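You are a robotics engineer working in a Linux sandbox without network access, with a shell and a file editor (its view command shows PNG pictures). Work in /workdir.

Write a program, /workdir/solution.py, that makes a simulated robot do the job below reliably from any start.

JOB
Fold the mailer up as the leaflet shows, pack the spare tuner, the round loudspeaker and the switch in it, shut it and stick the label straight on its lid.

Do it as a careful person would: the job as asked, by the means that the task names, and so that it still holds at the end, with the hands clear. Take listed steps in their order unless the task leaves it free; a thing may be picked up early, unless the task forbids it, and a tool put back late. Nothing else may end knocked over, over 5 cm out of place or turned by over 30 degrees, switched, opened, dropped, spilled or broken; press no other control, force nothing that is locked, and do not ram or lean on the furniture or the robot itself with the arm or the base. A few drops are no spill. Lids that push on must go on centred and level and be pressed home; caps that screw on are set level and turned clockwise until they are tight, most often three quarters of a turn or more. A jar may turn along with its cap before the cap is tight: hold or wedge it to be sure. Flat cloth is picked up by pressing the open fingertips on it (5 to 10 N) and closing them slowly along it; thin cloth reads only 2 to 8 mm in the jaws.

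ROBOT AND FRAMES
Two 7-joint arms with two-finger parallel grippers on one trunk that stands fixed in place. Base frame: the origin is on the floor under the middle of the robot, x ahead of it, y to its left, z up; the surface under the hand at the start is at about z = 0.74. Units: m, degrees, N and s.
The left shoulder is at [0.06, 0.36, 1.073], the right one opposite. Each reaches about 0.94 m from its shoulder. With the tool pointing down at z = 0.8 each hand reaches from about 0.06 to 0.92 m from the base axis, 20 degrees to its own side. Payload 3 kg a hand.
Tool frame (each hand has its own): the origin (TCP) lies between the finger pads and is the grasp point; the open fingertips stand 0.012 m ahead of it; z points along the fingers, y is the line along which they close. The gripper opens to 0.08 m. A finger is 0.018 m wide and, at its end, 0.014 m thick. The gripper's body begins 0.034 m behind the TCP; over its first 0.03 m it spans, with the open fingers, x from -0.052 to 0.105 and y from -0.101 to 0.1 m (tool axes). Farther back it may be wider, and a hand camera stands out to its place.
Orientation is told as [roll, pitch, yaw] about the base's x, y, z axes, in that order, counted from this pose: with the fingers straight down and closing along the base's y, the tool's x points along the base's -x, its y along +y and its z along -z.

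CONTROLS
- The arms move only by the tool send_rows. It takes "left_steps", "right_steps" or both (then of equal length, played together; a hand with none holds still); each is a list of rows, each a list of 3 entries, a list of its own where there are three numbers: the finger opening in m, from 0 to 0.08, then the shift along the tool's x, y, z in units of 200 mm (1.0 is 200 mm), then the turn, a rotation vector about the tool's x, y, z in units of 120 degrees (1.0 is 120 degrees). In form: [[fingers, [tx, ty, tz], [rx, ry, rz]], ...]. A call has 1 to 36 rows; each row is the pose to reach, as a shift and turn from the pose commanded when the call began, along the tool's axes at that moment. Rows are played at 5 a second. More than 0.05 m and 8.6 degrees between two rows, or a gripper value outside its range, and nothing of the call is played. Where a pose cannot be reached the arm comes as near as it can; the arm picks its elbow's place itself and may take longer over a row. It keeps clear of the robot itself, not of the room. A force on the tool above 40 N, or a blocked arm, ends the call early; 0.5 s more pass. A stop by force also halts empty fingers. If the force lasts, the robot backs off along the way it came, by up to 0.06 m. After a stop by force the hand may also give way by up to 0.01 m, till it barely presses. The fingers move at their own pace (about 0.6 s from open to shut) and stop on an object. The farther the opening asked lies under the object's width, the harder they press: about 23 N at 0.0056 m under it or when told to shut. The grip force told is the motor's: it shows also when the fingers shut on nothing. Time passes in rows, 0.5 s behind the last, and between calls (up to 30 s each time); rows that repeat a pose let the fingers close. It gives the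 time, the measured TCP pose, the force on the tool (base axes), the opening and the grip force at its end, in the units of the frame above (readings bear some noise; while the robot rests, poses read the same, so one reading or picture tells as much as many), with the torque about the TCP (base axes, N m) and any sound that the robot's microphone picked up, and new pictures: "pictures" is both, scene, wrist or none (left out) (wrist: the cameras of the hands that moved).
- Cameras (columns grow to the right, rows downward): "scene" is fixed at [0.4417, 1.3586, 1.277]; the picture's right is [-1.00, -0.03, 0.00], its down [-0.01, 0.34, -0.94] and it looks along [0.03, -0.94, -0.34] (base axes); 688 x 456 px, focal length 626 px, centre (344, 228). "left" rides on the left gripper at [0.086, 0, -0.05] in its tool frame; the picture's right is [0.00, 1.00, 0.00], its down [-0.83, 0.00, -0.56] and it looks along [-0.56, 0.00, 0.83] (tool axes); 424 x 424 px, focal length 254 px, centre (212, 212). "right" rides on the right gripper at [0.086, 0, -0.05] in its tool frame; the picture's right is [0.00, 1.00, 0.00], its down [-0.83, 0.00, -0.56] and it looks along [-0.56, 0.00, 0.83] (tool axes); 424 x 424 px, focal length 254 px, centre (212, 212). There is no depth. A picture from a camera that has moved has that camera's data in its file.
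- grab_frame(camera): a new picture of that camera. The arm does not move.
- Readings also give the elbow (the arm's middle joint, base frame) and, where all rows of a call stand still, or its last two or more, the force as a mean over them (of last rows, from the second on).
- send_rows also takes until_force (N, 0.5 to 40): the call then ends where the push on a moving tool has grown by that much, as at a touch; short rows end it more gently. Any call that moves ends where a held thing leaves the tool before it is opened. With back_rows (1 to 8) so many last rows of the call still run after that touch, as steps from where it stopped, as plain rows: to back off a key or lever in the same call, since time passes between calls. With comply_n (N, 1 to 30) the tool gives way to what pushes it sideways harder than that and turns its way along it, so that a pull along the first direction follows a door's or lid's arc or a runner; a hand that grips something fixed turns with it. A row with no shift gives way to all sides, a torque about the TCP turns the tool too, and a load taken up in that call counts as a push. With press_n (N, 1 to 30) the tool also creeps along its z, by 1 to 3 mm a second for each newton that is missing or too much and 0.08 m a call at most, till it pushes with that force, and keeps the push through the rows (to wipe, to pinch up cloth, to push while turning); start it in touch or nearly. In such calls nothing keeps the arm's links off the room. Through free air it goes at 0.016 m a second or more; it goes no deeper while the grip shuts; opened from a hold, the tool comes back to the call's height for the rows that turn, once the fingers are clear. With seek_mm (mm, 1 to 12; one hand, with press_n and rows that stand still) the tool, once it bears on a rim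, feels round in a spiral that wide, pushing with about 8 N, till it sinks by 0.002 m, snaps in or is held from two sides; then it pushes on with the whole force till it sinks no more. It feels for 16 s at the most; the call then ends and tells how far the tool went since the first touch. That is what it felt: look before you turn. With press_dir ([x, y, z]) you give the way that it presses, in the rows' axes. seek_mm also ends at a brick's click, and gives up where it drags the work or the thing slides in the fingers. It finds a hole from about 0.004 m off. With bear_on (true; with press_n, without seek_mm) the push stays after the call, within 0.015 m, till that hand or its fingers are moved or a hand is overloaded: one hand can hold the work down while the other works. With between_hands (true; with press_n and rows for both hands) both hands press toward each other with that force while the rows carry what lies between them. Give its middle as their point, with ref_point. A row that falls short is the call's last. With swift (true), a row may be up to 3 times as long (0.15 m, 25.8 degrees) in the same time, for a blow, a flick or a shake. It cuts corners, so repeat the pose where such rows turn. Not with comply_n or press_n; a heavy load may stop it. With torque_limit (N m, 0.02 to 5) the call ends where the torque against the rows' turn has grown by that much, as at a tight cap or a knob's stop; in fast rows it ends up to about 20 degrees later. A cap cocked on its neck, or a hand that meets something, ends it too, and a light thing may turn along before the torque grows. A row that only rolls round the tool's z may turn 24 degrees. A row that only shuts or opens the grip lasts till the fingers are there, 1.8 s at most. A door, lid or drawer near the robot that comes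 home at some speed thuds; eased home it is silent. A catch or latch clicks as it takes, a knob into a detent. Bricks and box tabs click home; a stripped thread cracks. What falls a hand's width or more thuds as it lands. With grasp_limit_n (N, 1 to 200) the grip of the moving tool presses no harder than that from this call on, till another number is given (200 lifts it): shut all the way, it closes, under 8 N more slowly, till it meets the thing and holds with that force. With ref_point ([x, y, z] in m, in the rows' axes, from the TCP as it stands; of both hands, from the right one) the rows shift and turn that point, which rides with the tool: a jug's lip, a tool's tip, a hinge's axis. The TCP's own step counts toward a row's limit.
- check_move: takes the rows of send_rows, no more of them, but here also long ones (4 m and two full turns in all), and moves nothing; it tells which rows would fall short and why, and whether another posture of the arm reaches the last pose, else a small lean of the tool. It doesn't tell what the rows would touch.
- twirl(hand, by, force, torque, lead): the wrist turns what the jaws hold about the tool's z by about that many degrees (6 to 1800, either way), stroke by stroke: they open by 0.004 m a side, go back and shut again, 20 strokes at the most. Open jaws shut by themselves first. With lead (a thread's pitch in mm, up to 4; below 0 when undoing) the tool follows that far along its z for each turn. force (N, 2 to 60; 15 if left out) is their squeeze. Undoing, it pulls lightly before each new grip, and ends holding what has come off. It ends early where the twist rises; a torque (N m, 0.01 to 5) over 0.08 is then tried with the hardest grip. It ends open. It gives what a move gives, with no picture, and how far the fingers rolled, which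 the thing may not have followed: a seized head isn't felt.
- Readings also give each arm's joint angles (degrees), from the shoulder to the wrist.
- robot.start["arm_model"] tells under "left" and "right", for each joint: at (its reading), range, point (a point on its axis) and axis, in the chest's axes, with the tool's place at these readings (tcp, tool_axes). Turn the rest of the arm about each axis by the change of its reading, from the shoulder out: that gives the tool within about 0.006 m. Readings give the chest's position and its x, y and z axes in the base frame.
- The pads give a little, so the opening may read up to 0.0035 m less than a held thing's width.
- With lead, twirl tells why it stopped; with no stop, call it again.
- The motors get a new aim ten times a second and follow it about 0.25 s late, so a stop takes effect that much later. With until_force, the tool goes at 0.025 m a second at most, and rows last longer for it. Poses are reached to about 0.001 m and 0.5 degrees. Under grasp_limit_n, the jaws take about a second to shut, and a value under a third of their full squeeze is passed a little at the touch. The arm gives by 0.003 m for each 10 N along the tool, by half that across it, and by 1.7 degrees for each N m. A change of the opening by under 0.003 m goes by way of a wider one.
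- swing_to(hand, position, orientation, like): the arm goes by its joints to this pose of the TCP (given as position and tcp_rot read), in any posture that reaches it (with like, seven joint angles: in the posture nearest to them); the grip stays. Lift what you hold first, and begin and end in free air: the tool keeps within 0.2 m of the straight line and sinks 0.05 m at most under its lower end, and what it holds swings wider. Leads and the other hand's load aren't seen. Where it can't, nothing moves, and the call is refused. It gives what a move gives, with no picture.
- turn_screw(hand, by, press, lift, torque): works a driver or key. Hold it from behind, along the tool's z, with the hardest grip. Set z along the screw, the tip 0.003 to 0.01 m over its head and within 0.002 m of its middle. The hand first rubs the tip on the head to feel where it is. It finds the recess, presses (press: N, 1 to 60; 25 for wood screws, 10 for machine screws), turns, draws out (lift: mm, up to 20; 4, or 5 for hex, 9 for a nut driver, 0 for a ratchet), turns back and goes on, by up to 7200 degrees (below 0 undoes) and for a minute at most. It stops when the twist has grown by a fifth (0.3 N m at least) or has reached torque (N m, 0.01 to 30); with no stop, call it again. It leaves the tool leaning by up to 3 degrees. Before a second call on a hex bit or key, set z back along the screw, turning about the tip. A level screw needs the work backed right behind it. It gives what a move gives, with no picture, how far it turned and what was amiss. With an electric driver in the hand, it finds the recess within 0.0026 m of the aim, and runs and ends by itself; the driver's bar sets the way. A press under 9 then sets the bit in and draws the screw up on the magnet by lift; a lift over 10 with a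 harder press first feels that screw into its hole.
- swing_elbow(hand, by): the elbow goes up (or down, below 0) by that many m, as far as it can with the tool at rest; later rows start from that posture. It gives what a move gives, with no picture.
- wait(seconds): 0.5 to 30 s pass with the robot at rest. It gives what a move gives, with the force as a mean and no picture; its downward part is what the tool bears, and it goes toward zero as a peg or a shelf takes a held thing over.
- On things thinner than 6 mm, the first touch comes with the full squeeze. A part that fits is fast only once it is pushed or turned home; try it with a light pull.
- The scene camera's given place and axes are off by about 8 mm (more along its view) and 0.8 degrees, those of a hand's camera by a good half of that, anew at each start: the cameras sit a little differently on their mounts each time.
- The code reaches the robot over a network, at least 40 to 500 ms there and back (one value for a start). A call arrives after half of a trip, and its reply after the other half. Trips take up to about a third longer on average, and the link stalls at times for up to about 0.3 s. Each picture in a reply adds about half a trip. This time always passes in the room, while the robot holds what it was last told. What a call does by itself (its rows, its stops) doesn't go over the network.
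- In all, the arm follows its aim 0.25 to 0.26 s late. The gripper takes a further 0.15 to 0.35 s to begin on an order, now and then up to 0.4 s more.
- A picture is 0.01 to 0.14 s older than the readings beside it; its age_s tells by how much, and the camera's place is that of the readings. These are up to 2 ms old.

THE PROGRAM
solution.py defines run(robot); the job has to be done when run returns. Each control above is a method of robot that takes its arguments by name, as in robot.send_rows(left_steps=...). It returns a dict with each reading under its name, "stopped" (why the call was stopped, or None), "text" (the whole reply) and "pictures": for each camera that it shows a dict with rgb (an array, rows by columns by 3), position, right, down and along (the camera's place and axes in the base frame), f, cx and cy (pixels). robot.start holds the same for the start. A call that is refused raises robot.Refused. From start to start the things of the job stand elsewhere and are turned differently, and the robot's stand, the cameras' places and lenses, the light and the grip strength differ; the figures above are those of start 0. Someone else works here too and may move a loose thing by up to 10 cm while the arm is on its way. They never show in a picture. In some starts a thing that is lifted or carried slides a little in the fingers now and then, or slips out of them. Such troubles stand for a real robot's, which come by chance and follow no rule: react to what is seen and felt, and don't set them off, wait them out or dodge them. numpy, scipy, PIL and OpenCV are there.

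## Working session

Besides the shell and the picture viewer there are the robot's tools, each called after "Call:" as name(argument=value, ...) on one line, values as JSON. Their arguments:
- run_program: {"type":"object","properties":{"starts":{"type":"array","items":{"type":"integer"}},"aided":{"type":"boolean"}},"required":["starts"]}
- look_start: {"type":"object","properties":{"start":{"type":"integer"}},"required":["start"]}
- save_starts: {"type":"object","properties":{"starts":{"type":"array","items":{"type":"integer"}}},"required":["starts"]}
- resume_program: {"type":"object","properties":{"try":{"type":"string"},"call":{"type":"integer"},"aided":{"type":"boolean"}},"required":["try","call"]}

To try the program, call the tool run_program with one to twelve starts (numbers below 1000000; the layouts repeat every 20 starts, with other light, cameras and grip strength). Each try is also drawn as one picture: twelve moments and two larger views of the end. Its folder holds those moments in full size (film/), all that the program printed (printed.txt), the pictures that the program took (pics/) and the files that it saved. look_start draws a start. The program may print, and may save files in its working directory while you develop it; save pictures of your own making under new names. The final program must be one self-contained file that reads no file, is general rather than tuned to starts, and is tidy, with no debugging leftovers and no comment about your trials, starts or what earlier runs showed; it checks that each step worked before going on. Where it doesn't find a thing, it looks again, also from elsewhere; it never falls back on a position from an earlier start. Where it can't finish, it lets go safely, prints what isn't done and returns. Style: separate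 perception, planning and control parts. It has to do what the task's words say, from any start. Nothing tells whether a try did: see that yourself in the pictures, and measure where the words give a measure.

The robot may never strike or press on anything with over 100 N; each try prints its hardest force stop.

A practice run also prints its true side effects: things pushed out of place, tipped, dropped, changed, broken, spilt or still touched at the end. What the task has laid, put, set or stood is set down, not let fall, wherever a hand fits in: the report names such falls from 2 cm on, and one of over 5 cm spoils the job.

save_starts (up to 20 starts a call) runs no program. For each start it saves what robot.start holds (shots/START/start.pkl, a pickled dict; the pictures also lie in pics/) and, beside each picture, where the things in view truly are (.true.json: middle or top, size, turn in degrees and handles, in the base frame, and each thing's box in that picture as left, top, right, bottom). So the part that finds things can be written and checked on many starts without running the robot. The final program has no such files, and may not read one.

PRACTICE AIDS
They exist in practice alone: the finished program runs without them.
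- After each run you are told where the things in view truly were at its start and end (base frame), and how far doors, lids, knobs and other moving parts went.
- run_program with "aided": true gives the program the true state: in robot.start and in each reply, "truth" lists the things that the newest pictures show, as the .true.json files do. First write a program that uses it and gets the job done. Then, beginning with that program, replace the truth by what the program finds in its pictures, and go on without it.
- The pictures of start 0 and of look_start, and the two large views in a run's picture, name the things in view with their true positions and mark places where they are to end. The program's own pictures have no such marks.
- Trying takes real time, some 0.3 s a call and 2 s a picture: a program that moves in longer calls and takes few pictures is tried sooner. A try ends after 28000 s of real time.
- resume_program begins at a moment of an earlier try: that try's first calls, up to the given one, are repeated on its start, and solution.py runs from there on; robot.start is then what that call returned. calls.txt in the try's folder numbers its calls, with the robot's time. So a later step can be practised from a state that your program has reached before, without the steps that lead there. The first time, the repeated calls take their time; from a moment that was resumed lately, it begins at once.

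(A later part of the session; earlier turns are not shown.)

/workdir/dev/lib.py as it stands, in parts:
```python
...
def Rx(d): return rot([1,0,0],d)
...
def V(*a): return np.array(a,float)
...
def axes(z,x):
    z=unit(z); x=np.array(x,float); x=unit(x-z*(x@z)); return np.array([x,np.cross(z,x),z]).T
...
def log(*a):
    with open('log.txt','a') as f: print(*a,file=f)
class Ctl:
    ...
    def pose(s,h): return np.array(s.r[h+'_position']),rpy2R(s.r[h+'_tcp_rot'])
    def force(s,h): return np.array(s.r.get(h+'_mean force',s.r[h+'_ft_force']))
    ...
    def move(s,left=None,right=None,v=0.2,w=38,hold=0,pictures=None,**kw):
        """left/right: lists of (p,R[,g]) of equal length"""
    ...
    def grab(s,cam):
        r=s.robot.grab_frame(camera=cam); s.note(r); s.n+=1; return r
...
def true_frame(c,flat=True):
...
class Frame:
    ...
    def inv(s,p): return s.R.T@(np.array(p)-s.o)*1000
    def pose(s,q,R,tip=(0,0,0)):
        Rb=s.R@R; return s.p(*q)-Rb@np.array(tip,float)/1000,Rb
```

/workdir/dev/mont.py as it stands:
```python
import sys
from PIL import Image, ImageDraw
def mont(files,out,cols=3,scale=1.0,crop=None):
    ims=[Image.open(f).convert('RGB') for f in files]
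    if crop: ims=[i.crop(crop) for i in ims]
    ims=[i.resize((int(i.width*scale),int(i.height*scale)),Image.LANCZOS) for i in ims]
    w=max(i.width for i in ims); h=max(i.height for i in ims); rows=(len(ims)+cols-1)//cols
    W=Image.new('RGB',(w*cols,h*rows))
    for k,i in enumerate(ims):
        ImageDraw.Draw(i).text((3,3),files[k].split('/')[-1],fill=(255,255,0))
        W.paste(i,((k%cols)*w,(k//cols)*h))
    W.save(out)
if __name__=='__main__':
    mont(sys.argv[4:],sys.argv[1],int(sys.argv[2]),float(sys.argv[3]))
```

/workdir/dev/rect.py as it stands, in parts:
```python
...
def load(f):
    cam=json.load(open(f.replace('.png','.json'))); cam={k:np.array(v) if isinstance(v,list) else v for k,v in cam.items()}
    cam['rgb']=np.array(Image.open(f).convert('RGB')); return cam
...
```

```bash
cd /workdir && ls && ls dev runs && cat dev/lib.py && cat dev/x2.py
```

```text
dev
pics
runs
shots
solution.py
start0
view
dev:
hinges.py
lib.py
mont.py
rect.py
summ.py
x0.py
x1.py
x2.py
x3.py

runs:
002_start2
003_start2
004_start18
005_start18
006_start18
007_start18
008_start18
009_start18
010_start16
011_start16
import numpy as np, json, pickle, cv2
from scipy.spatial.transform import Rotation as Rot
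from PIL import Image
np.set_printoptions(precision=4,suppress=True,linewidth=200)
R0=np.diag([-1.,1,-1])
def rpy2R(r): return Rot.from_euler('xyz',r,degrees=True).as_matrix()@R0
def R2rpy(R): return Rot.from_matrix(R@R0.T).as_euler('xyz',degrees=True)
def rot(ax,deg):
    ax=np.array(ax,float); return Rot.from_rotvec(ax/np.linalg.norm(ax)*np.radians(deg)).as_matrix()
def Rx(d): return rot([1,0,0],d)
def Ry(d): return rot([0,1,0],d)
def Rz(d): return rot([0,0,1],d)
def V(*a): return np.array(a,float)
def unit(v): v=np.array(v,float); return v/np.linalg.norm(v)
def axes(z,x):
    z=unit(z); x=np.array(x,float); x=unit(x-z*(x@z)); return np.array([x,np.cross(z,x),z]).T
CAMP=np.array([0.086,0,-0.05])
CAMR=np.array([[0,1,0],[-0.8264,0,-0.5632],[-0.5632,0,0.8264]]).T
def campose(pos,target,right):
    pos=np.array(pos,float)
    a=unit(np.array(target)-pos); r=np.array(right,float); r=unit(r-a*(r@a)); d=np.cross(a,r)
    R=np.array([r,d,a]).T@CAMR.T
    R=Rot.from_matrix(R).as_matrix()
    return pos-R@CAMP,R
H=('left','right')
def log(*a):
    with open('log.txt','a') as f: print(*a,file=f)
class Ctl:
    def __init__(s,robot):
        s.robot=robot; s.r=robot.start; s.cmd={}; s.g={}; s.truth={}; s.n=0
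        for h in H: s.sync(h); s.g[h]=min(0.08,max(0,s.r[h+'_gripper_width']))
        s.note(s.r)
    def note(s,r):
        if 'left_position' in r:
            s.r=r
            with open('joints.txt','a') as f: print(json.dumps([s.n+1]+[r[h+k] for h in H for k in('_position','_tcp_rot','_joint angles')]),file=f)
        extra=[l for l in r['text'].split('\n') if not (l.split(':')[0].replace('left_','').replace('right_','') in ('clock','position','tcp_rot','ft_force','mean force','moment','gripper_width','gripper_force','joint angles','elbow','chest position','chest axes','taken') or 'joints allow' in l)]
        if extra: log('  #',s.n+1,' | '.join(extra)[:400])
        for t in r.get('truth') or []: s.truth[t['name']]=t
    def pose(s,h): return np.array(s.r[h+'_position']),rpy2R(s.r[h+'_tcp_rot'])
    def force(s,h): return np.array(s.r.get(h+'_mean force',s.r[h+'_ft_force']))
    def sync(s,h): s.cmd[h]=s.pose(h)
    def move(s,left=None,right=None,v=0.2,w=38,hold=0,pictures=None,**kw):
        """left/right: lists of (p,R[,g]) of equal length"""
        P={h:q for h,q in (('left',left),('right',right)) if q is not None}
        for h in P:
            if isinstance(P[h],tuple): P[h]=[P[h]]
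        N=max(len(q) for q in P.values())
        seq={h:[] for h in P}; cur={h:(*s.cmd[h],s.g[h]) for h in P}
        for k in range(N):
            tg={}; n=1
            for h in P:
                q=P[h][min(k,len(P[h])-1)]
                tg[h]=(np.array(q[0],float),q[1],q[2] if len(q)>2 else cur[h][2])
                d=np.linalg.norm(tg[h][0]-cur[h][0]); a=np.degrees(Rot.from_matrix(cur[h][1].T@tg[h][1]).magnitude())
                n=max(n,int(np.ceil(d/(v/5)-1e-6)),int(np.ceil(a/(w/5)-1e-6)))
            for h in P:
                rv=Rot.from_matrix(cur[h][1].T@tg[h][1]).as_rotvec()
                for i in range(1,n+1):
                    seq[h].append((cur[h][0]+(tg[h][0]-cur[h][0])*i/n,cur[h][1]@Rot.from_rotvec(rv*i/n).as_matrix(),cur[h][2]+(tg[h][2]-cur[h][2])*i/n))
                cur[h]=tg[h]
        for h in P: seq[h]+=[seq[h][-1]]*hold
        tot=len(seq[h]); i=0
        while i<tot:
            j=min(tot,i+36)
            for h in P:
                for k in range(i,j):
                    if np.degrees(Rot.from_matrix(s.cmd[h][1].T@seq[h][k][1]).magnitude())>170: j=min(j,k)
            args={}
            for h in P:
                p0,Ra=s.cmd[h]
                args[h+'_steps']=[[float(g),(Ra.T@(p-p0)/0.2).tolist(),(Rot.from_matrix(Ra.T@R).as_rotvec(degrees=True)/120).tolist()] for p,R,g in seq[h][i:j]]
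            if j==tot and pictures: args['pictures']=pictures
            r=s.robot.send_rows(**args,**kw); s.note(r); s.n+=1
            for h in P:
                s.cmd[h]=seq[h][j-1][:2]; s.g[h]=seq[h][j-1][2]
            short=any('out of reach' in k for k in r)
            if short: r['stopped']='short'
            if r['stopped'] or 'press_n' in kw or 'comply_n' in kw:
                for h in P: s.sync(h)
            if r['stopped']:
                if 'until_force' not in kw: log('  STOP call',s.n,r['stopped'])
                break
            i=j
        return r
    def grip(s,h,g,n=4,**kw):
        s.g[h]=g; return s.move(**{h:(*s.cmd[h],g)},hold=n-1,**kw)
    def grab(s,cam):
        r=s.robot.grab_frame(camera=cam); s.note(r); s.n+=1; return r
    def wait(s,t):
        r=s.robot.wait(seconds=t); s.note(r); s.n+=1; return r
    def err(s,h):
        p,R=s.pose(h); return (p-s.cmd[h][0])*1000,Rot.from_matrix(R@s.cmd[h][1].T).as_rotvec(degrees=True)
    def angles(s):
        ab=lambda n:''.join(w[0] for w in n.split()[1:]) if len(n.split())>2 else n.split()[1]
        return ' '.join(f"{ab(n)}={t['now']:.0f}" for n,t in sorted(s.truth.items()) if 'now' in t)
FLAT={'back wall':((0,81.2),(0,53.5)),'front wall':((0,-80.8),(0,-53.5)),'lid':((0,160.2),(0,108.5)),'tuck flap':((0,236.2),(0,212))}
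for sd,sg in (('left',-1),('right',1)):
    for n,cc,pp in (('back ear',(113.2,79.7),(90,81.8)),('front ear',(113.2,-79.6),(90,-81.8)),('inner wall',(182.1,0),(155.1,0)),('lid wing',(101.9,161.2),(82,158.7)),('outer wall',(121,0),(93.2,0)),('wall top',(151.8,0),(148.2,0))):
        FLAT[sd+' '+n]=((sg*cc[0],cc[1]),(sg*pp[0],pp[1]))
def true_frame(c,flat=True):
    A=[(0,0)];B=[c.truth['mailer']['centre'][:2]]
    for n,(cc,pp) in FLAT.items():
        t=c.truth.get('mailer '+n)
        if t and flat: A+=[cc,pp];B+=[t['centre'][:2],t['pivot'][:2]]
        elif t and n.split(' ',1)[-1] in('wall','outer wall'): A+=[pp];B+=[t['pivot'][:2]]
    A=np.array(A)/1000;B=np.array(B);a=A-A.mean(0);b=B-B.mean(0)
    yaw=np.degrees(np.arctan2((a[:,0]*b[:,1]-a[:,1]*b[:,0]).sum(),(a*b).sum())) if len(A)>2 else c.truth['mailer']['yaw']
    o=B.mean(0)-Rz(yaw)[:2,:2]@A.mean(0)
    return Frame(o,yaw)
class Frame:
    def __init__(s,o,yaw,z=0.74): s.o=V(o[0],o[1],z); s.yaw=yaw; s.R=Rz(yaw)
    def p(s,*q): return s.o+s.R@np.array(q,float).reshape(3)/1000
    def inv(s,p): return s.R.T@(np.array(p)-s.o)*1000
    def pose(s,q,R,tip=(0,0,0)):
        Rb=s.R@R; return s.p(*q)-Rb@np.array(tip,float)/1000,Rb
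def run(robot):
    c=Ctl(robot); M=true_frame(c)
    RR=axes((0,0,-1),(-1,0,0))
    def fw(): return c.truth.get('mailer front wall',{}).get('now')
    def rep(t):
        log(t,'R',M.inv(c.pose('right')[0]).round(1),'F',(M.R.T@c.force('right')).round(1),'g',c.r['right_gripper_width'],c.r['right_gripper_force'],'fw',fw(),M.inv(c.truth['mailer']['centre']).round(0),c.truth['mailer']['yaw'],c.truth['mailer']['tilt'])
    X=25
    c.move(right=(*M.pose((X,-70,100),RR),0.08))
    def ps(a,g,dz=0,gc=None):
        R=Rx(-a)@RR; piv=V(X,-18,3+dz); return (M.p(*(piv+Rx(-a)@V(0,-14-g/2,12))),M.R@R,(g if gc is None else gc)/1000)
    def gap(a,t0):
        # opening at which the pad still bears on the edge
        e0=V(0,-53.5-54.5*np.cos(np.radians(t0)),1.5+54.5*np.sin(np.radians(t0)))-V(0,-18,3); h=e0[2]
        gs=np.arange(10,80,0.1); E=[np.linalg.norm(V(0,-18,3)+Rx(-a)@V(0,-14-g,h)-V(0,-53.5,1.5))-54.5 for g in gs]
        return gs[np.argmin(np.abs(E)+(gs<30)*9)]
    c.move(right=ps(-2,76,8,80))
    c.move(right=ps(-2,76,-7,80),v=0.03,hold=2); rep('down')
    c.g['right']=0
    c.move(right=ps(-2,76,-7,0),hold=4,grasp_limit_n=12); rep('sq')
    c.move(right=[ps(a,gap(a,0),-6,0) for a in (4,11,18,25,32,37)],w=40,hold=1); rep('c1')
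    c.move(right=[ps(37,g,-5) for g in (68,74,80)]+[ps(a,80,-5) for a in (30,23,16,8,0)],w=42,hold=1,pictures='both'); rep('rel')
    t0=fw()
    if t0<15: return
    g0=gap(0,t0)
    c.move(right=[ps(0,g,-6) for g in np.linspace(80,g0+2,4)]); c.g['right']=0
    c.move(right=ps(0,g0,-6,0),hold=2); rep('sq2')
    c.move(right=[ps(a,gap(a,t0),-6,0) for a in (7,14,21,28)],w=40,hold=1); rep('c2')
    g=c.r['right_gripper_width']*1000
    c.move(right=[ps(28,gg,-5) for gg in np.linspace(g+3,80,5)]+[ps(a,80,-3) for a in (21,14,7,0)]+[ps(0,80,60)],w=42,hold=1,pictures='both'); rep('rel')
    M=true_frame(c,False); M=Frame(c.truth['mailer']['centre'],c.truth['mailer']['yaw'])
    def gp(th,r,g):
        R=Rx(90-th)@RR; return (M.p(*(V(X,-53.5,1.5)+Rx(90-th)@V(0,0,r))),M.R@R,g/1000)
    t=max(fw(),60)
    c.move(right=[gp(t,90,40),gp(t,45,40)]); rep('over')
    c.grip('right',0,grasp_limit_n=200); rep('grip')
    for th in (75,90,105,125):
        c.move(right=[gp(a,45,0) for a in np.arange(t,th+0.1,5)]+[gp(th,45,0)],hold=3); rep(th); 
        t=th*0.65
        t=max(t,58)
        c.move(right=[gp(a,45,0) for a in np.arange(th,t,-5)]+[gp(t,45,0)]); c.grip('right',0.04); rep('  rel')
        c.grip('right',0)
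    c.grip('right',0.04); c.move(right=gp(t,120,0.04*1000),pictures='both')
    RL=axes((0,0,-1),(-1,0,0))
    M=Frame(c.truth['mailer']['centre'],c.truth['mailer']['yaw'])
    c.move(left=(M.p(0,170,150),M.R@axes((0,0,-1),(0,1,0)),0.08)); c.move(left=M.pose((0,170,22),axes((0,0,-1),(0,1,0))));c.move(left=M.pose((0,170,9),axes((0,0,-1),(0,1,0))),v=0.02)
    RP=axes((0,0.3,-1),(0,-1,0)); RP=axes((0,0,-1),(0,-1,0))
    c.move(right=(M.p(X,-100,120),M.R@RP,0))
    def at(a,r=42):
        a=np.radians(a); return M.pose((X,-53.5-r*np.cos(a)-1.5*np.sin(a),1.5+r*np.sin(a)-1.5*np.cos(a)),RP,(-8.5,0,11.4))
    c.move(right=at(65))
    for th in (135,145,155,165,175):
        c.move(right=[at(a) for a in range(70,th+1,10)]+[at(th)],v=0.05,hold=3); rep(th)
        c.move(right=[at(a) for a in range(th,64,-10)],v=0.05,hold=1); rep('  rel')
    c.wait(30); rep('30s')
```

View /workdir/start0/pics/000_scene.png

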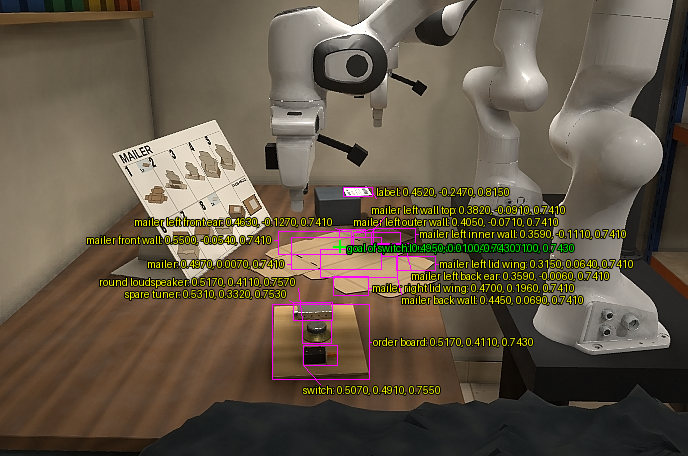

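```bash
cd /workdir && cat dev/summ.py | head -30; cat dev/rect.py; python -c "
import json
t=json.load(open('shots/2/pics/000_scene.true.json'))
t=t if isinstance(t,list) else t.get('things',t)
for x in t:
    if not x['name'].startswith('mailer ') or 'front wall' in x['name']: print(x)
"
```

```text
import json,pickle,glob
for s in range(20):
    T={}
    for c in ['scene','left','right']:
        for t in json.load(open(f'shots/{s}/pics/000_{c}.true.json'))['things']:
            T[t['name']]=t
    st=pickle.load(open(f'shots/{s}/start.pkl','rb'))
    print('==',s,st['left_position'],st['right_position'],st['chest position'],st['pictures']['scene']['position'], st['pictures']['left']['f'])
    for n,t in T.items():
        if 'moves' in t: continue
        print('   ',n,t.get('centre',t.get('top')),t['size'],t['yaw'],t.get('foot_top_z'))
import numpy as np, cv2, json, sys
from PIL import Image
def load(f):
    cam=json.load(open(f.replace('.png','.json'))); cam={k:np.array(v) if isinstance(v,list) else v for k,v in cam.items()}
    cam['rgb']=np.array(Image.open(f).convert('RGB')); return cam
def proj(cam,P):
    d=P-cam['position']; z=d@cam['along']
    return np.stack([cam['cx']+cam['f']*(d@cam['right'])/z,cam['cy']+cam['f']*(d@cam['down'])/z],-1)
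def rectify(cam,o,yaw,x0,x1,y0,y1,s,z=0.743):
    X,Y=np.meshgrid(np.arange(x0,x1,1/s),np.arange(y1,y0,-1/s)); a=np.radians(yaw)
    P=np.stack([o[0]+(np.cos(a)*X-np.sin(a)*Y)/1000,o[1]+(np.sin(a)*X+np.cos(a)*Y)/1000,X*0+z],-1)
    uv=proj(cam,P).astype(np.float32)-0.5
    return cv2.remap(cam['rgb'],uv[...,0],uv[...,1],cv2.INTER_CUBIC)
def grid(im,x0,y1,s,step=10):
    im=im.copy(); ov=im.copy()
    for x in range(int(np.ceil(x0/step))*step,int(x0+im.shape[1]/s),step):
        cv2.line(ov,(int((x-x0)*s),0),(int((x-x0)*s),im.shape[0]),(0,255,255),1)
        if x%20==0: cv2.putText(im,str(x),(int((x-x0)*s)+2,12),0,0.4,(255,255,0),1)
    for y in range(int(y1//step)*step,int(y1-im.shape[0]/s),-step):
        cv2.line(ov,(0,int((y1-y)*s)),(im.shape[1],int((y1-y)*s)),(0,255,255),1)
        if y%20==0: cv2.putText(im,str(y),(2,int((y1-y)*s)-2),0,0.4,(255,255,0),1)
    return cv2.addWeighted(im,0.8,ov,0.2,0)
{'name': 'mailer', 'centre': [0.314, -0.048, 0.741], 'size': [0.186, 0.107, 0.003], 'yaw': -85.0, 'tilt': 0, 'foot_top_z': [0.74, 0.743], 'box': [303, 232, 426, 323]}
{'name': 'spare tuner', 'centre': [0.418, 0.311, 0.753], 'size': [0.04, 0.071, 0.015], 'yaw': -145.0, 'tilt': 0, 'foot_top_z': [0.746, 0.761], 'box': [121, 246, 166, 288]}
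{'name': 'round loudspeaker', 'centre': [0.481, 0.36, 0.757], 'size': [0.05, 0.05, 0.022], 'yaw': 125.0, 'tilt': 0, 'foot_top_z': [0.746, 0.768], 'box': [99, 225, 128, 253]}
{'name': 'switch', 'centre': [0.546, 0.406, 0.755], 'size': [0.054, 0.03, 0.019], 'yaw': 125.0, 'tilt': 0, 'foot_top_z': [0.746, 0.765]}
{'name': 'label', 'centre': [0.317, -0.341, 0.815], 'size': [0.08, 0.066, 0.0], 'yaw': -92.0, 'tilt': 0, 'foot_top_z': [0.815, 0.816], 'box': [507, 200, 565, 246]}
{'name': 'order board', 'centre': [0.481, 0.36, 0.743], 'size': [0.15, 0.24, 0.006], 'yaw': 125.0, 'tilt': 0, 'foot_top_z': [0.74, 0.746], 'box': [64, 177, 193, 316]}
```

```bash
cd /workdir && cat > dev/maps.py <<'E'
import json,pickle,numpy as np,cv2
def things(s):
    T={}
    for c in ['scene','left','right']:
        for t in json.load(open(f'shots/{s}/pics/000_{c}.true.json'))['things']: T[t['name']]=t
    return T
half=[(0,-108),(90,-106),(114,-104.5),(138,-89),(138,-55),(207,-48),(207,48),(138,55),(138,89),(114,104.5),(82,108),(112,131),(126,154),(126,189),(82,205),(77,212),(77,245),(60,260),(0,260)]
OUT=np.array(half+[(-x,y) for x,y in half[::-1]])/1000
if __name__=='__main__':
  ims=[];names=set()
  for s in range(20):
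    T=things(s); im=np.full((330,400,3),255,np.uint8); names|={n for n in T if not n.startswith('mailer')}
    px=lambda P:np.stack([200-P[:,1]*300,320-P[:,0]*300],-1).astype(np.int32)
    def R(y): y=np.radians(y); return np.array([[np.cos(y),-np.sin(y)],[np.sin(y),np.cos(y)]])
    for v in np.arange(0,1.05,0.1): cv2.line(im,(0,int(320-v*300)),(400,int(320-v*300)),(230,230,230))
    for v in np.arange(-.6,.65,0.1): cv2.line(im,(int(200-v*300),0),(int(200-v*300),330),(230,230,230))
    m=T['mailer']; cv2.polylines(im,[px(OUT@R(m['yaw']).T+m['centre'][:2])],True,(0,80,160),1)
    for n,t in T.items():
        if n.startswith('mailer ') or 'size' not in t: continue
        c=t.get('centre',t.get('top')); b=np.array([[1,1],[1,-1],[-1,-1],[-1,1]])*np.array(t['size'][:2])/2
        cv2.polylines(im,[px(b@R(t['yaw']).T+c[:2])],True,(200,0,0),1)
    for y in(.36,-.36): cv2.circle(im,tuple(px(np.array([[.06,y]]))[0].tolist()),6,(0,0,0))
    cv2.putText(im,str(s),(4,16),0,0.6,(0,0,0),1); cv2.rectangle(im,(0,0),(399,329),(0,0,0)); ims.append(im)
  cv2.imwrite('view/maps.png',np.vstack([np.hstack(ims[i*5:i*5+5]) for i in range(4)])); print(names)
E
python dev/maps.py
```

```text
{'spare tuner', 'label', 'order board', 'round loudspeaker', 'label feeder', 'switch'}
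```

View /workdir/view/maps.png

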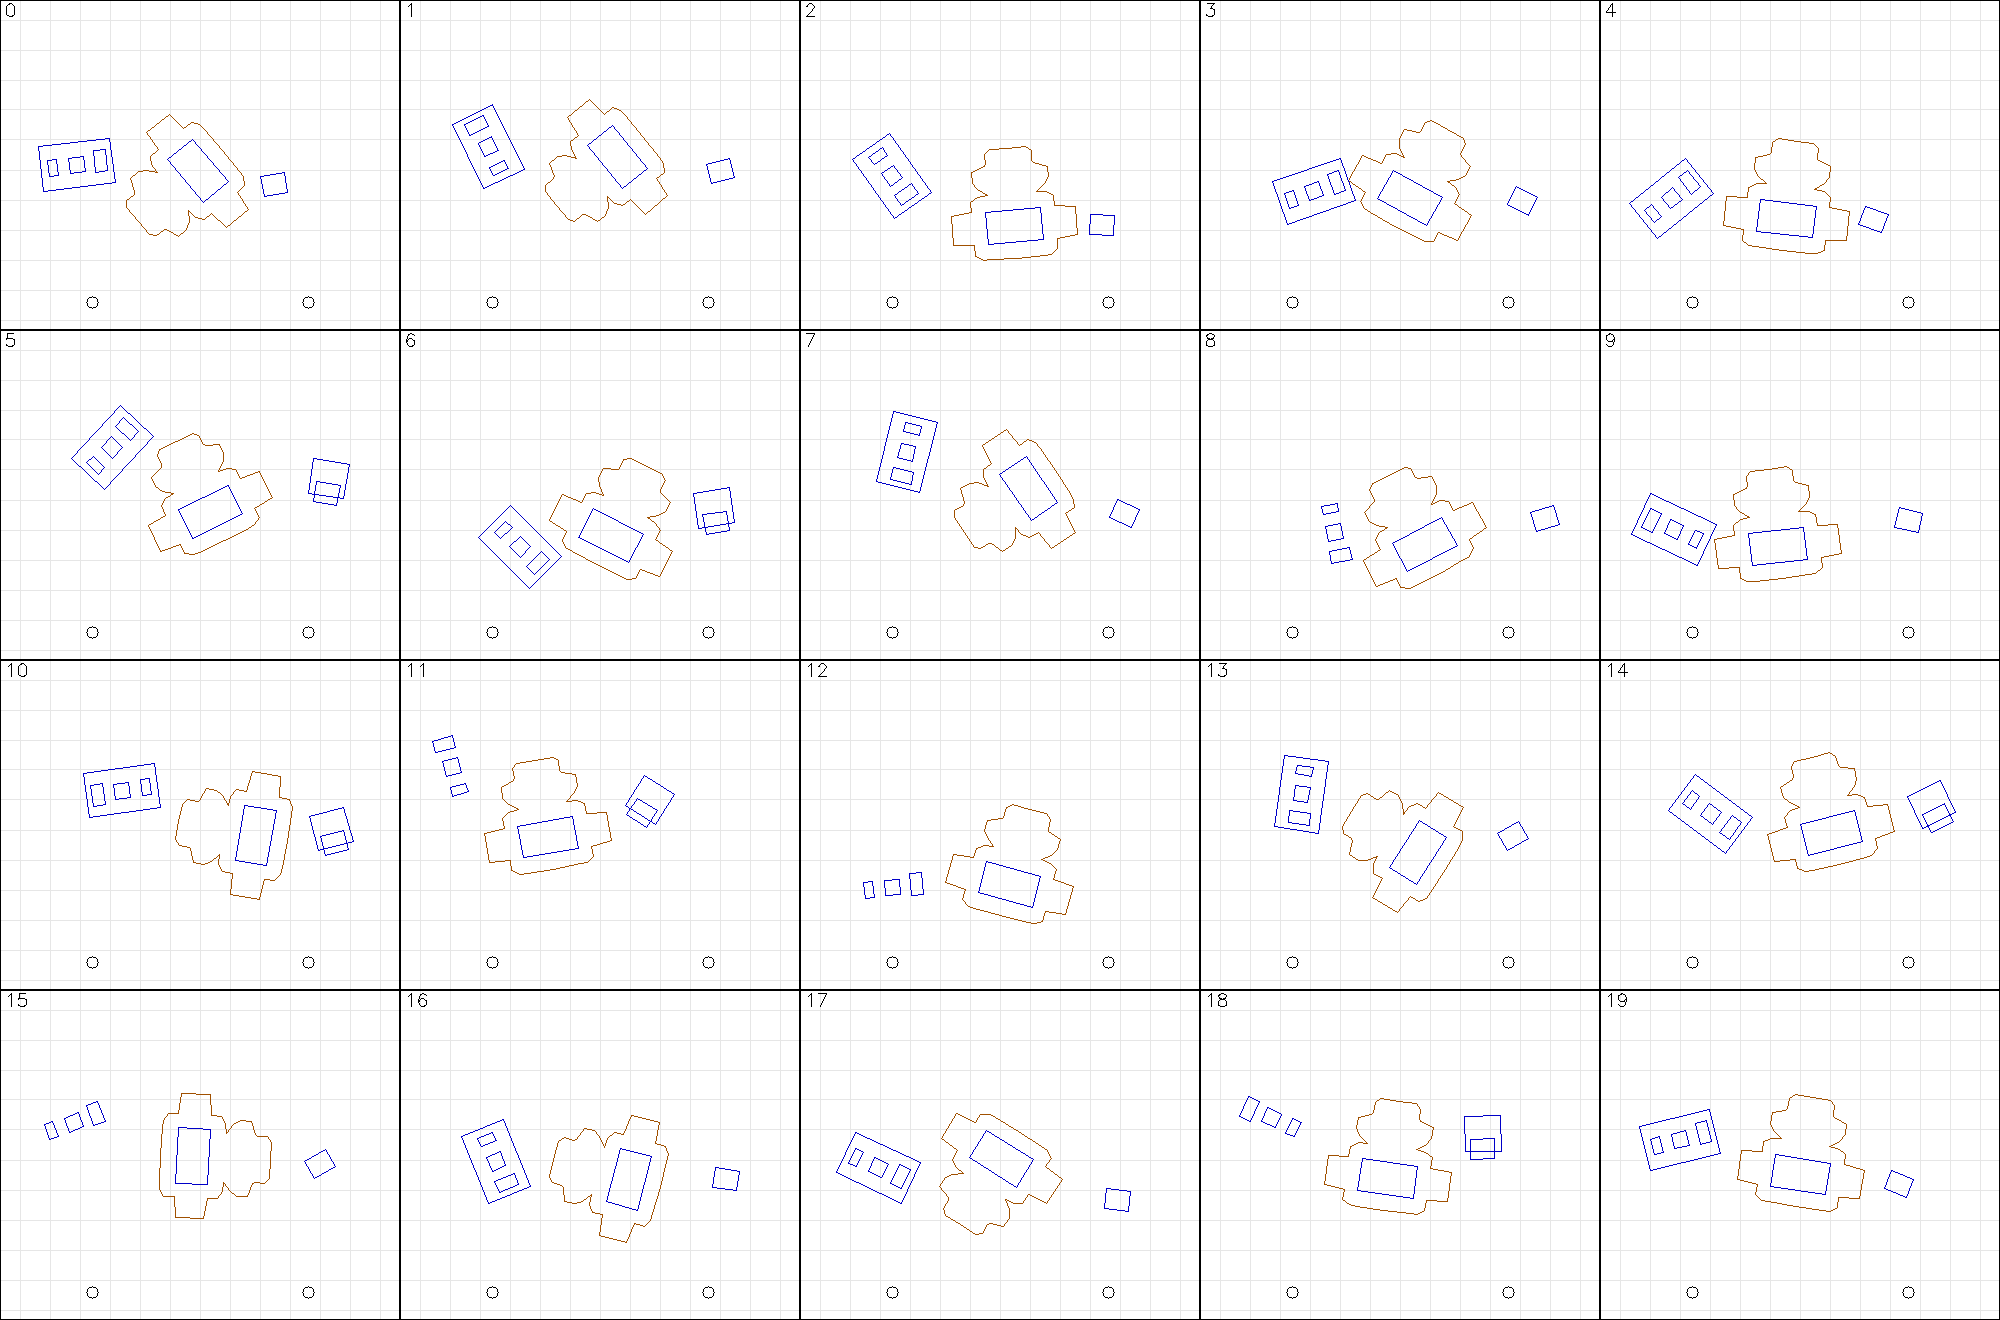

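```bash
cd /workdir && cat > dev/x4.py <<'E'
def run(robot):
    c=Ctl(robot); M=true_frame(c)
    def ang(n='front wall'): return c.truth.get('mailer '+n,{}).get('now')
    def rep(t,h='right'):
        log(t,M.inv(c.pose(h)[0]).round(1),'F',(M.R.T@c.force(h)).round(1),'fw',ang(),'bw',ang('back wall'),M.inv(c.truth['mailer']['centre']).round(0),c.truth['mailer']['yaw'],c.truth['mailer']['tilt'])
    RH=Rx(-15)@axes((0,0,-1),(0,1,0)); RP=axes((0,0,-1),(0,-1,0)); TIP=(-8.6,0,11.6)
    hold=lambda z,y=15:(*M.pose((0,y,z),RH,(8,0,12)),0.08)
    def at(a,r):
        a=np.radians(a); return (*M.pose((0,-53.5-r*np.cos(a)-0.9*np.sin(a),1.5+r*np.sin(a)-0.9*np.cos(a)),RP,TIP),0.05)
    up=lambda q,z:(q[0]+V(0,0,z/1000),q[1],q[2])
    c.move(left=hold(120),right=up(at(0,62),120)); c.move(left=hold(12),right=up(at(0,62),8))
    c.move(left=hold(-5),right=at(0,62),v=0.03,hold=2); rep('hold','left')
    for r in (55,53.5,52): c.move(right=at(0,r),v=0.03,hold=2); rep(r)
    c.move(right=[at(a,52) for a in range(6,61,9)],left=[hold(-5)],hold=1); rep('60')
    c.move(right=[at(a,51.5) for a in (66,70)]+[at(70,51.5)]*4,left=[hold(-5)]*2+[hold(10),hold(30,40),hold(50,70),hold(70,110)],hold=1); rep('70')
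    c.move(left=hold(120,200))
    for th in (100,120,140,155,170):
        c.move(right=[at(a,51.5) for a in range(80,th,10)]+[at(th,51.5)],hold=3); rep(th)
        if th==100: c.grab('right')
        q=at(th,51.5)
        if th>=140:
            c.move(right=[at(a,51.5) for a in range(th,79,-10)]+[up(at(80,51.5),15)],hold=1); rep(' rel')
            if abs(ang()-85)>30: break
            a0=ang(); c.move(right=[up(at(a0+6,51.5),15),at(a0+6,51.5)],v=0.05); rep(' on')
    c.move(right=up(at(80,51.5),100),pictures='both')
E
cat dev/lib.py dev/x4.py > solution.py
```

```text
(no output)
```

Call:
run_program(starts=[16], aided=true)

```text
start 16: the program ran to its end; ended at 29 s after 15 calls; force stops 1, the hardest at 40 N; side effects: none; picture: runs/012_start16/film.png
truly, at the start (base frame, m): mailer middle [0.436, -0.097, 0.741], turned -15.0 degrees; spare tuner middle [0.423, 0.311, 0.753], turned -158.0 degrees; mailer inside top [0.437, -0.093, 0.743], turned -15.0 degrees; round loudspeaker middle [0.495, 0.346, 0.757], turned 112.0 degrees; switch middle [0.569, 0.377, 0.755], turned 112.0 degrees; label middle [0.436, -0.42, 0.815], turned -99.0 degrees; mailer right outer wall middle [0.553, -0.127, 0.741], turned to -0.0 degrees (shut 90.0, open 0.0); mailer right wall top middle [0.583, -0.135, 0.741], turned to 0.0 degrees (shut 90.0, open 0.0); mailer right front ear middle [0.525, -0.203, 0.741], turned to -0.0 degrees (shut 90.0, open 0.0); mailer right inner wall middle [0.612, -0.143, 0.741], turned to 0.0 degrees (shut 90.0, open 0.0); mailer right back ear middle [0.566, -0.048, 0.741], turned to 0.0 degrees (shut 90.0, open 0.0); mailer front wall middle [0.415, -0.175, 0.741], turned to 0.0 degrees (shut 90.0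, open 0.0); mailer back wall middle [0.456, -0.018, 0.741], turned to -0.0 degrees (shut 90.0, open 0.0); order board middle [0.495, 0.346, 0.743], turned 112.0 degrees; mailer right lid wing middle [0.575, 0.033, 0.741], turned to 0.0 degrees (shut 90.0, open 0.0); mailer tuck flap middle [0.496, 0.132, 0.741], turned to -0.0 degrees (shut 90.0, open 0.0)
truly, at the end (base frame, m): mailer middle [0.437, -0.094, 0.742], turned -15.0 degrees; spare tuner middle [0.423, 0.311, 0.753], turned -158.0 degrees; mailer inside top [0.438, -0.09, 0.743], turned -15.0 degrees; round loudspeaker middle [0.495, 0.346, 0.757], turned 112.0 degrees; switch middle [0.569, 0.377, 0.755], turned 112.0 degrees; label middle [0.436, -0.42, 0.815], turned -99.0 degrees; mailer lid middle [0.478, 0.061, 0.742], turned to -0.0 degrees (shut 90.0, open 0.0); mailer tuck flap middle [0.497, 0.135, 0.742], turned to -0.0 degrees (shut 90.0, open 0.0); mailer front wall middle [0.417, -0.172, 0.742], turned to 0.5 degrees (shut 90.0, open 0.0); mailer left lid wing middle [0.38, 0.088, 0.742], turned to 0.0 degrees (shut 90.0, open 0.0); mailer right lid wing middle [0.577, 0.036, 0.742], turned to 0.0 degrees (shut 90.0, open 0.0); mailer back wall middle [0.458, -0.015, 0.741], turned to 0.0 degrees (shut 90.0, open 0.0); mailer right front ear middle [0.526, -0.2, 0.742], turned to 0.0 degrees (shut 90.0, open 0.0); mailer left front ear middle [0.307, -0.142, 0.742], turned to 0.0 degrees (shut 90.0, open 0.0); mailer left back ear middle [0.348, 0.012, 0.742], turned to 0.0 degrees (shut 90.0, open 0.0); mailer right back ear middle [0.567, -0.046, 0.742], turned to 0.0 degrees (shut 90.0, open 0.0)
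truly, parts that move: mailer right outer wall turns from 90 (shut) to 0 (open) degrees: -0 at the start, -0 to -0 on the way, 0 at the end; mailer right wall top turns from 90 (shut) to 0 (open) degrees: 0 at the start, 0 to 0 on the way, -0 at the end; mailer right front ear turns from 90 (shut) to 0 (open) degrees: -0 at the start, -0 to -0 on the way, 0 at the end; mailer right inner wall turns from 90 (shut) to 0 (open) degrees: 0 at the start, 0 to 0 on the way, 0 at the end; mailer right back ear turns from 90 (shut) to 0 (open) degrees: 0 at the start, 0 to 0 on the way, 0 at the end; mailer front wall turns from 90 (shut) to 0 (open) degrees: 0 at the start, 0 to 0.5 on the way, 0.5 at the end; mailer back wall turns from 90 (shut) to 0 (open) degrees: -0 at the start, -0 to -0 on the way, 0 at the end; mailer right lid wing turns from 90 (shut) to 0 (open) degrees: 0 at the start, 0 to 0 on the way, 0 at the end
```

```bash
cd /workdir && cat runs/012_start16/log.txt; ls runs/012_start16/film runs/012_start16/pics
```

```text
hold [-0.   9.8 16.7] F [-4.6  0.9 17.7] fw 0.0 bw 0.0 [ 0. -0.  1.] -15.0 0
  # 4 stops so far: 1, the hardest at 40 N | stopped in row 2 (right hand): the force on the tool passed its limit at 40 N (the readings are from after the stop); the commanded pose is now the measured one
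  STOP call 4 stopped in row 2 (right hand): the force on the tool passed its limit at 40 N (the readings are from after the stop); the commanded pose is now the measured one
55 [   0.8 -121.8   12.4] F [ 0.1 -0.1 -0.1] fw 0.1 bw 0.0 [ 0. -0.  1.] -15.0 0
  # 5 stops so far: 1, the hardest at 40 N
53.5 [   0.8 -116.6   12.4] F [-0.3 -1.2  0.4] fw -0.0 bw 0.0 [0. 1. 1.] -15.0 0
  # 6 stops so far: 1, the hardest at 40 N
52 [   0.4 -114.4   12.7] F [ 0.  -1.3  0.6] fw 0.0 bw 0.0 [1. 3. 1.] -15.0 0
  # 7 stops so far: 1, the hardest at 40 N
60 [  1.9 -88.5  57.3] F [-1.   0.5  0.3] fw 0.5 bw 0.0 [1. 3. 1.] -15.0 0
  # 8 stops so far: 1, the hardest at 40 N
70 [  1.4 -80.4  60.5] F [-0.4  0.6  0. ] fw 0.5 bw 0.0 [1. 3. 2.] -15.0 0
  # 9 stops so far: 1, the hardest at 40 N
  # 10 stops so far: 1, the hardest at 40 N
100 [  1.6 -52.8  64.1] F [0.2 0.  0. ] fw 0.5 bw 0.0 [1. 3. 2.] -15.0 0
  # 12 stops so far: 1, the hardest at 40 N
120 [ -0.2 -37.6  57.4] F [-0.2  0.4 -0.2] fw 0.5 bw 0.0 [1. 3. 2.] -15.0 0
  # 13 stops so far: 1, the hardest at 40 N
140 [  2.2 -23.5  44.7] F [0.1 0.1 0. ] fw 0.5 bw 0.0 [1. 3. 2.] -15.0 0
  # 14 stops so far: 1, the hardest at 40 N
 rel [  0.8 -73.3  77.7] F [ 0.2 -0.5  0. ] fw 0.5 bw 0.0 [1. 3. 2.] -15.0 0
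  # 15 stops so far: 1, the hardest at 40 N
runs/012_start16/film:
00_0s.png
01_5s.png
02_5s.png
03_11s.png
04_17s.png
05_17s.png
06_23s.png
07_23s.png
08_28s.png
09_29s.png
10_29s.png
11_29s.png

runs/012_start16/pics:
000_left.json
000_left.png
000_right.json
000_right.png
000_scene.json
000_scene.png
014_right.json
014_right.png
020_right.json
020_right.png
020_scene.json
020_scene.png
```

```bash
cd /workdir && cat runs/012_start16/calls.txt | cut -c1-200 | head -8; head -7 runs/012_start16/joints.txt; python dev/mont.py view/m.png 2 1 runs/012_start16/film/03_11s.png runs/012_start16/film/04_17s.png
```

```text
1 5.2 s send_rows
2 6.5 s send_rows
3 8.2 s send_rows
4 9.3 s send_rows
5 10.9 s send_rows
6 12.2 s send_rows
7 14.4 s send_rows
8 16.7 s send_rows
[1, [0.5204, 0.262, 1.0853], [0.0, 0.0, 0.0], [5.9, -13.8, 5.7, 131.7, 1.5, 62.1, 10.8], [0.5217, -0.1399, 1.0523], [0.0, 0.0, 0.0], [20.4, -4.9, 5.0, 127.3, 0.5, 57.7, 25.1]]
[1, [0.4372, -0.0874, 0.8746], [-0.2, -15.0, -104.6], [25.9, 22.2, 22.5, 125.7, 10.3, 26.3, -67.3], [0.4045, -0.2166, 0.8729], [0.1, -0.1, 75.4], [24.1, -5.6, -1.6, 161.2, 0.0, 24.4, -52.9]]
[2, [0.4364, -0.0888, 0.7676], [-0.2, -15.0, -104.6], [28.6, 37.1, 19.4, 122.7, 6.6, 14.7, -67.4], [0.4062, -0.2171, 0.7598], [0.1, -0.1, 75.4], [22.7, 19.0, 0.1, 157.5, 2.0, 3.6, -54.6]]
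[3, [0.4382, -0.0874, 0.7567], [0.0, -15.0, -104.6], [28.8, 38.7, 18.9, 122.1, 6.1, 13.6, -67.4], [0.4057, -0.2167, 0.7524], [0.0, -0.1, 75.4], [22.8, 20.7, 0.1, 157.1, 2.0, 2.3, -54.5]]
[4, [0.4383, -0.087, 0.7571], [-0.1, -14.9, -104.5], [28.7, 38.6, 19.0, 122.1, 6.1, 13.7, -67.3], [0.4057, -0.2149, 0.7524], [0.1, -0.1, 75.4], [23.1, 20.6, 0.0, 157.0, 2.0, 2.4, -54.3]]
[5, [0.4383, -0.0872, 0.7571], [-0.1, -15.0, -104.5], [28.7, 38.6, 19.0, 122.1, 6.1, 13.7, -67.4], [0.407, -0.2099, 0.7524], [0.1, -0.1, 75.4], [23.7, 20.8, 0.1, 156.4, 2.1, 2.8, -53.7]]
[6, [0.4383, -0.0872, 0.7571], [-0.1, -15.0, -104.5], [28.7, 38.6, 19.0, 122.1, 6.1, 13.7, -67.4], [0.4072, -0.2076, 0.7527], [0.1, -0.1, 75.4], [24.1, 20.9, 0.0, 156.2, 2.1, 2.9, -53.4]]
```

View /workdir/view/m.png

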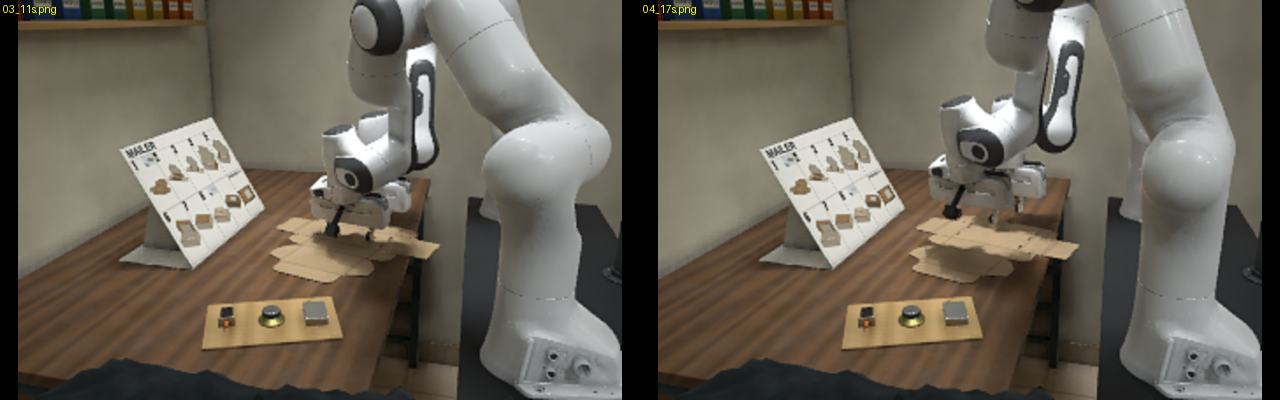

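```bash
cd /workdir && python - <<'E'
s=open('dev/x4.py').read()
s=s.replace("c.move(left=hold(120),right=up(at(0,62),120)); c.move(left=hold(12),right=up(at(0,62),8))","c.move(left=hold(120),right=up(at(0,57),120)); c.move(left=hold(12),right=up(at(0,57),8))")
s=s.replace("c.move(left=hold(-5),right=at(0,62),v=0.03,hold=2); rep('hold','left')","c.move(left=hold(-5),right=up(at(0,57),0.2),v=0.02,hold=2); rep('hold','left'); rep('r')")
s=s.replace("c.move(right=at(0,r),v=0.03,hold=2); rep(r)","c.move(right=up(at(0,r),0.1),v=0.005,hold=2); rep(r)")
s=s.replace("rep('60')","rep('60')\n    if ang()<30: return")
open('dev/x4.py','w').write(s)
s=open('dev/lib.py').read()
s=s.replace("'chest axes','taken')","'chest axes','taken','stops so far')")
open('dev/lib.py','w').write(s)
E
cat dev/lib.py dev/x4.py > solution.py
```

```text
(no output)
```

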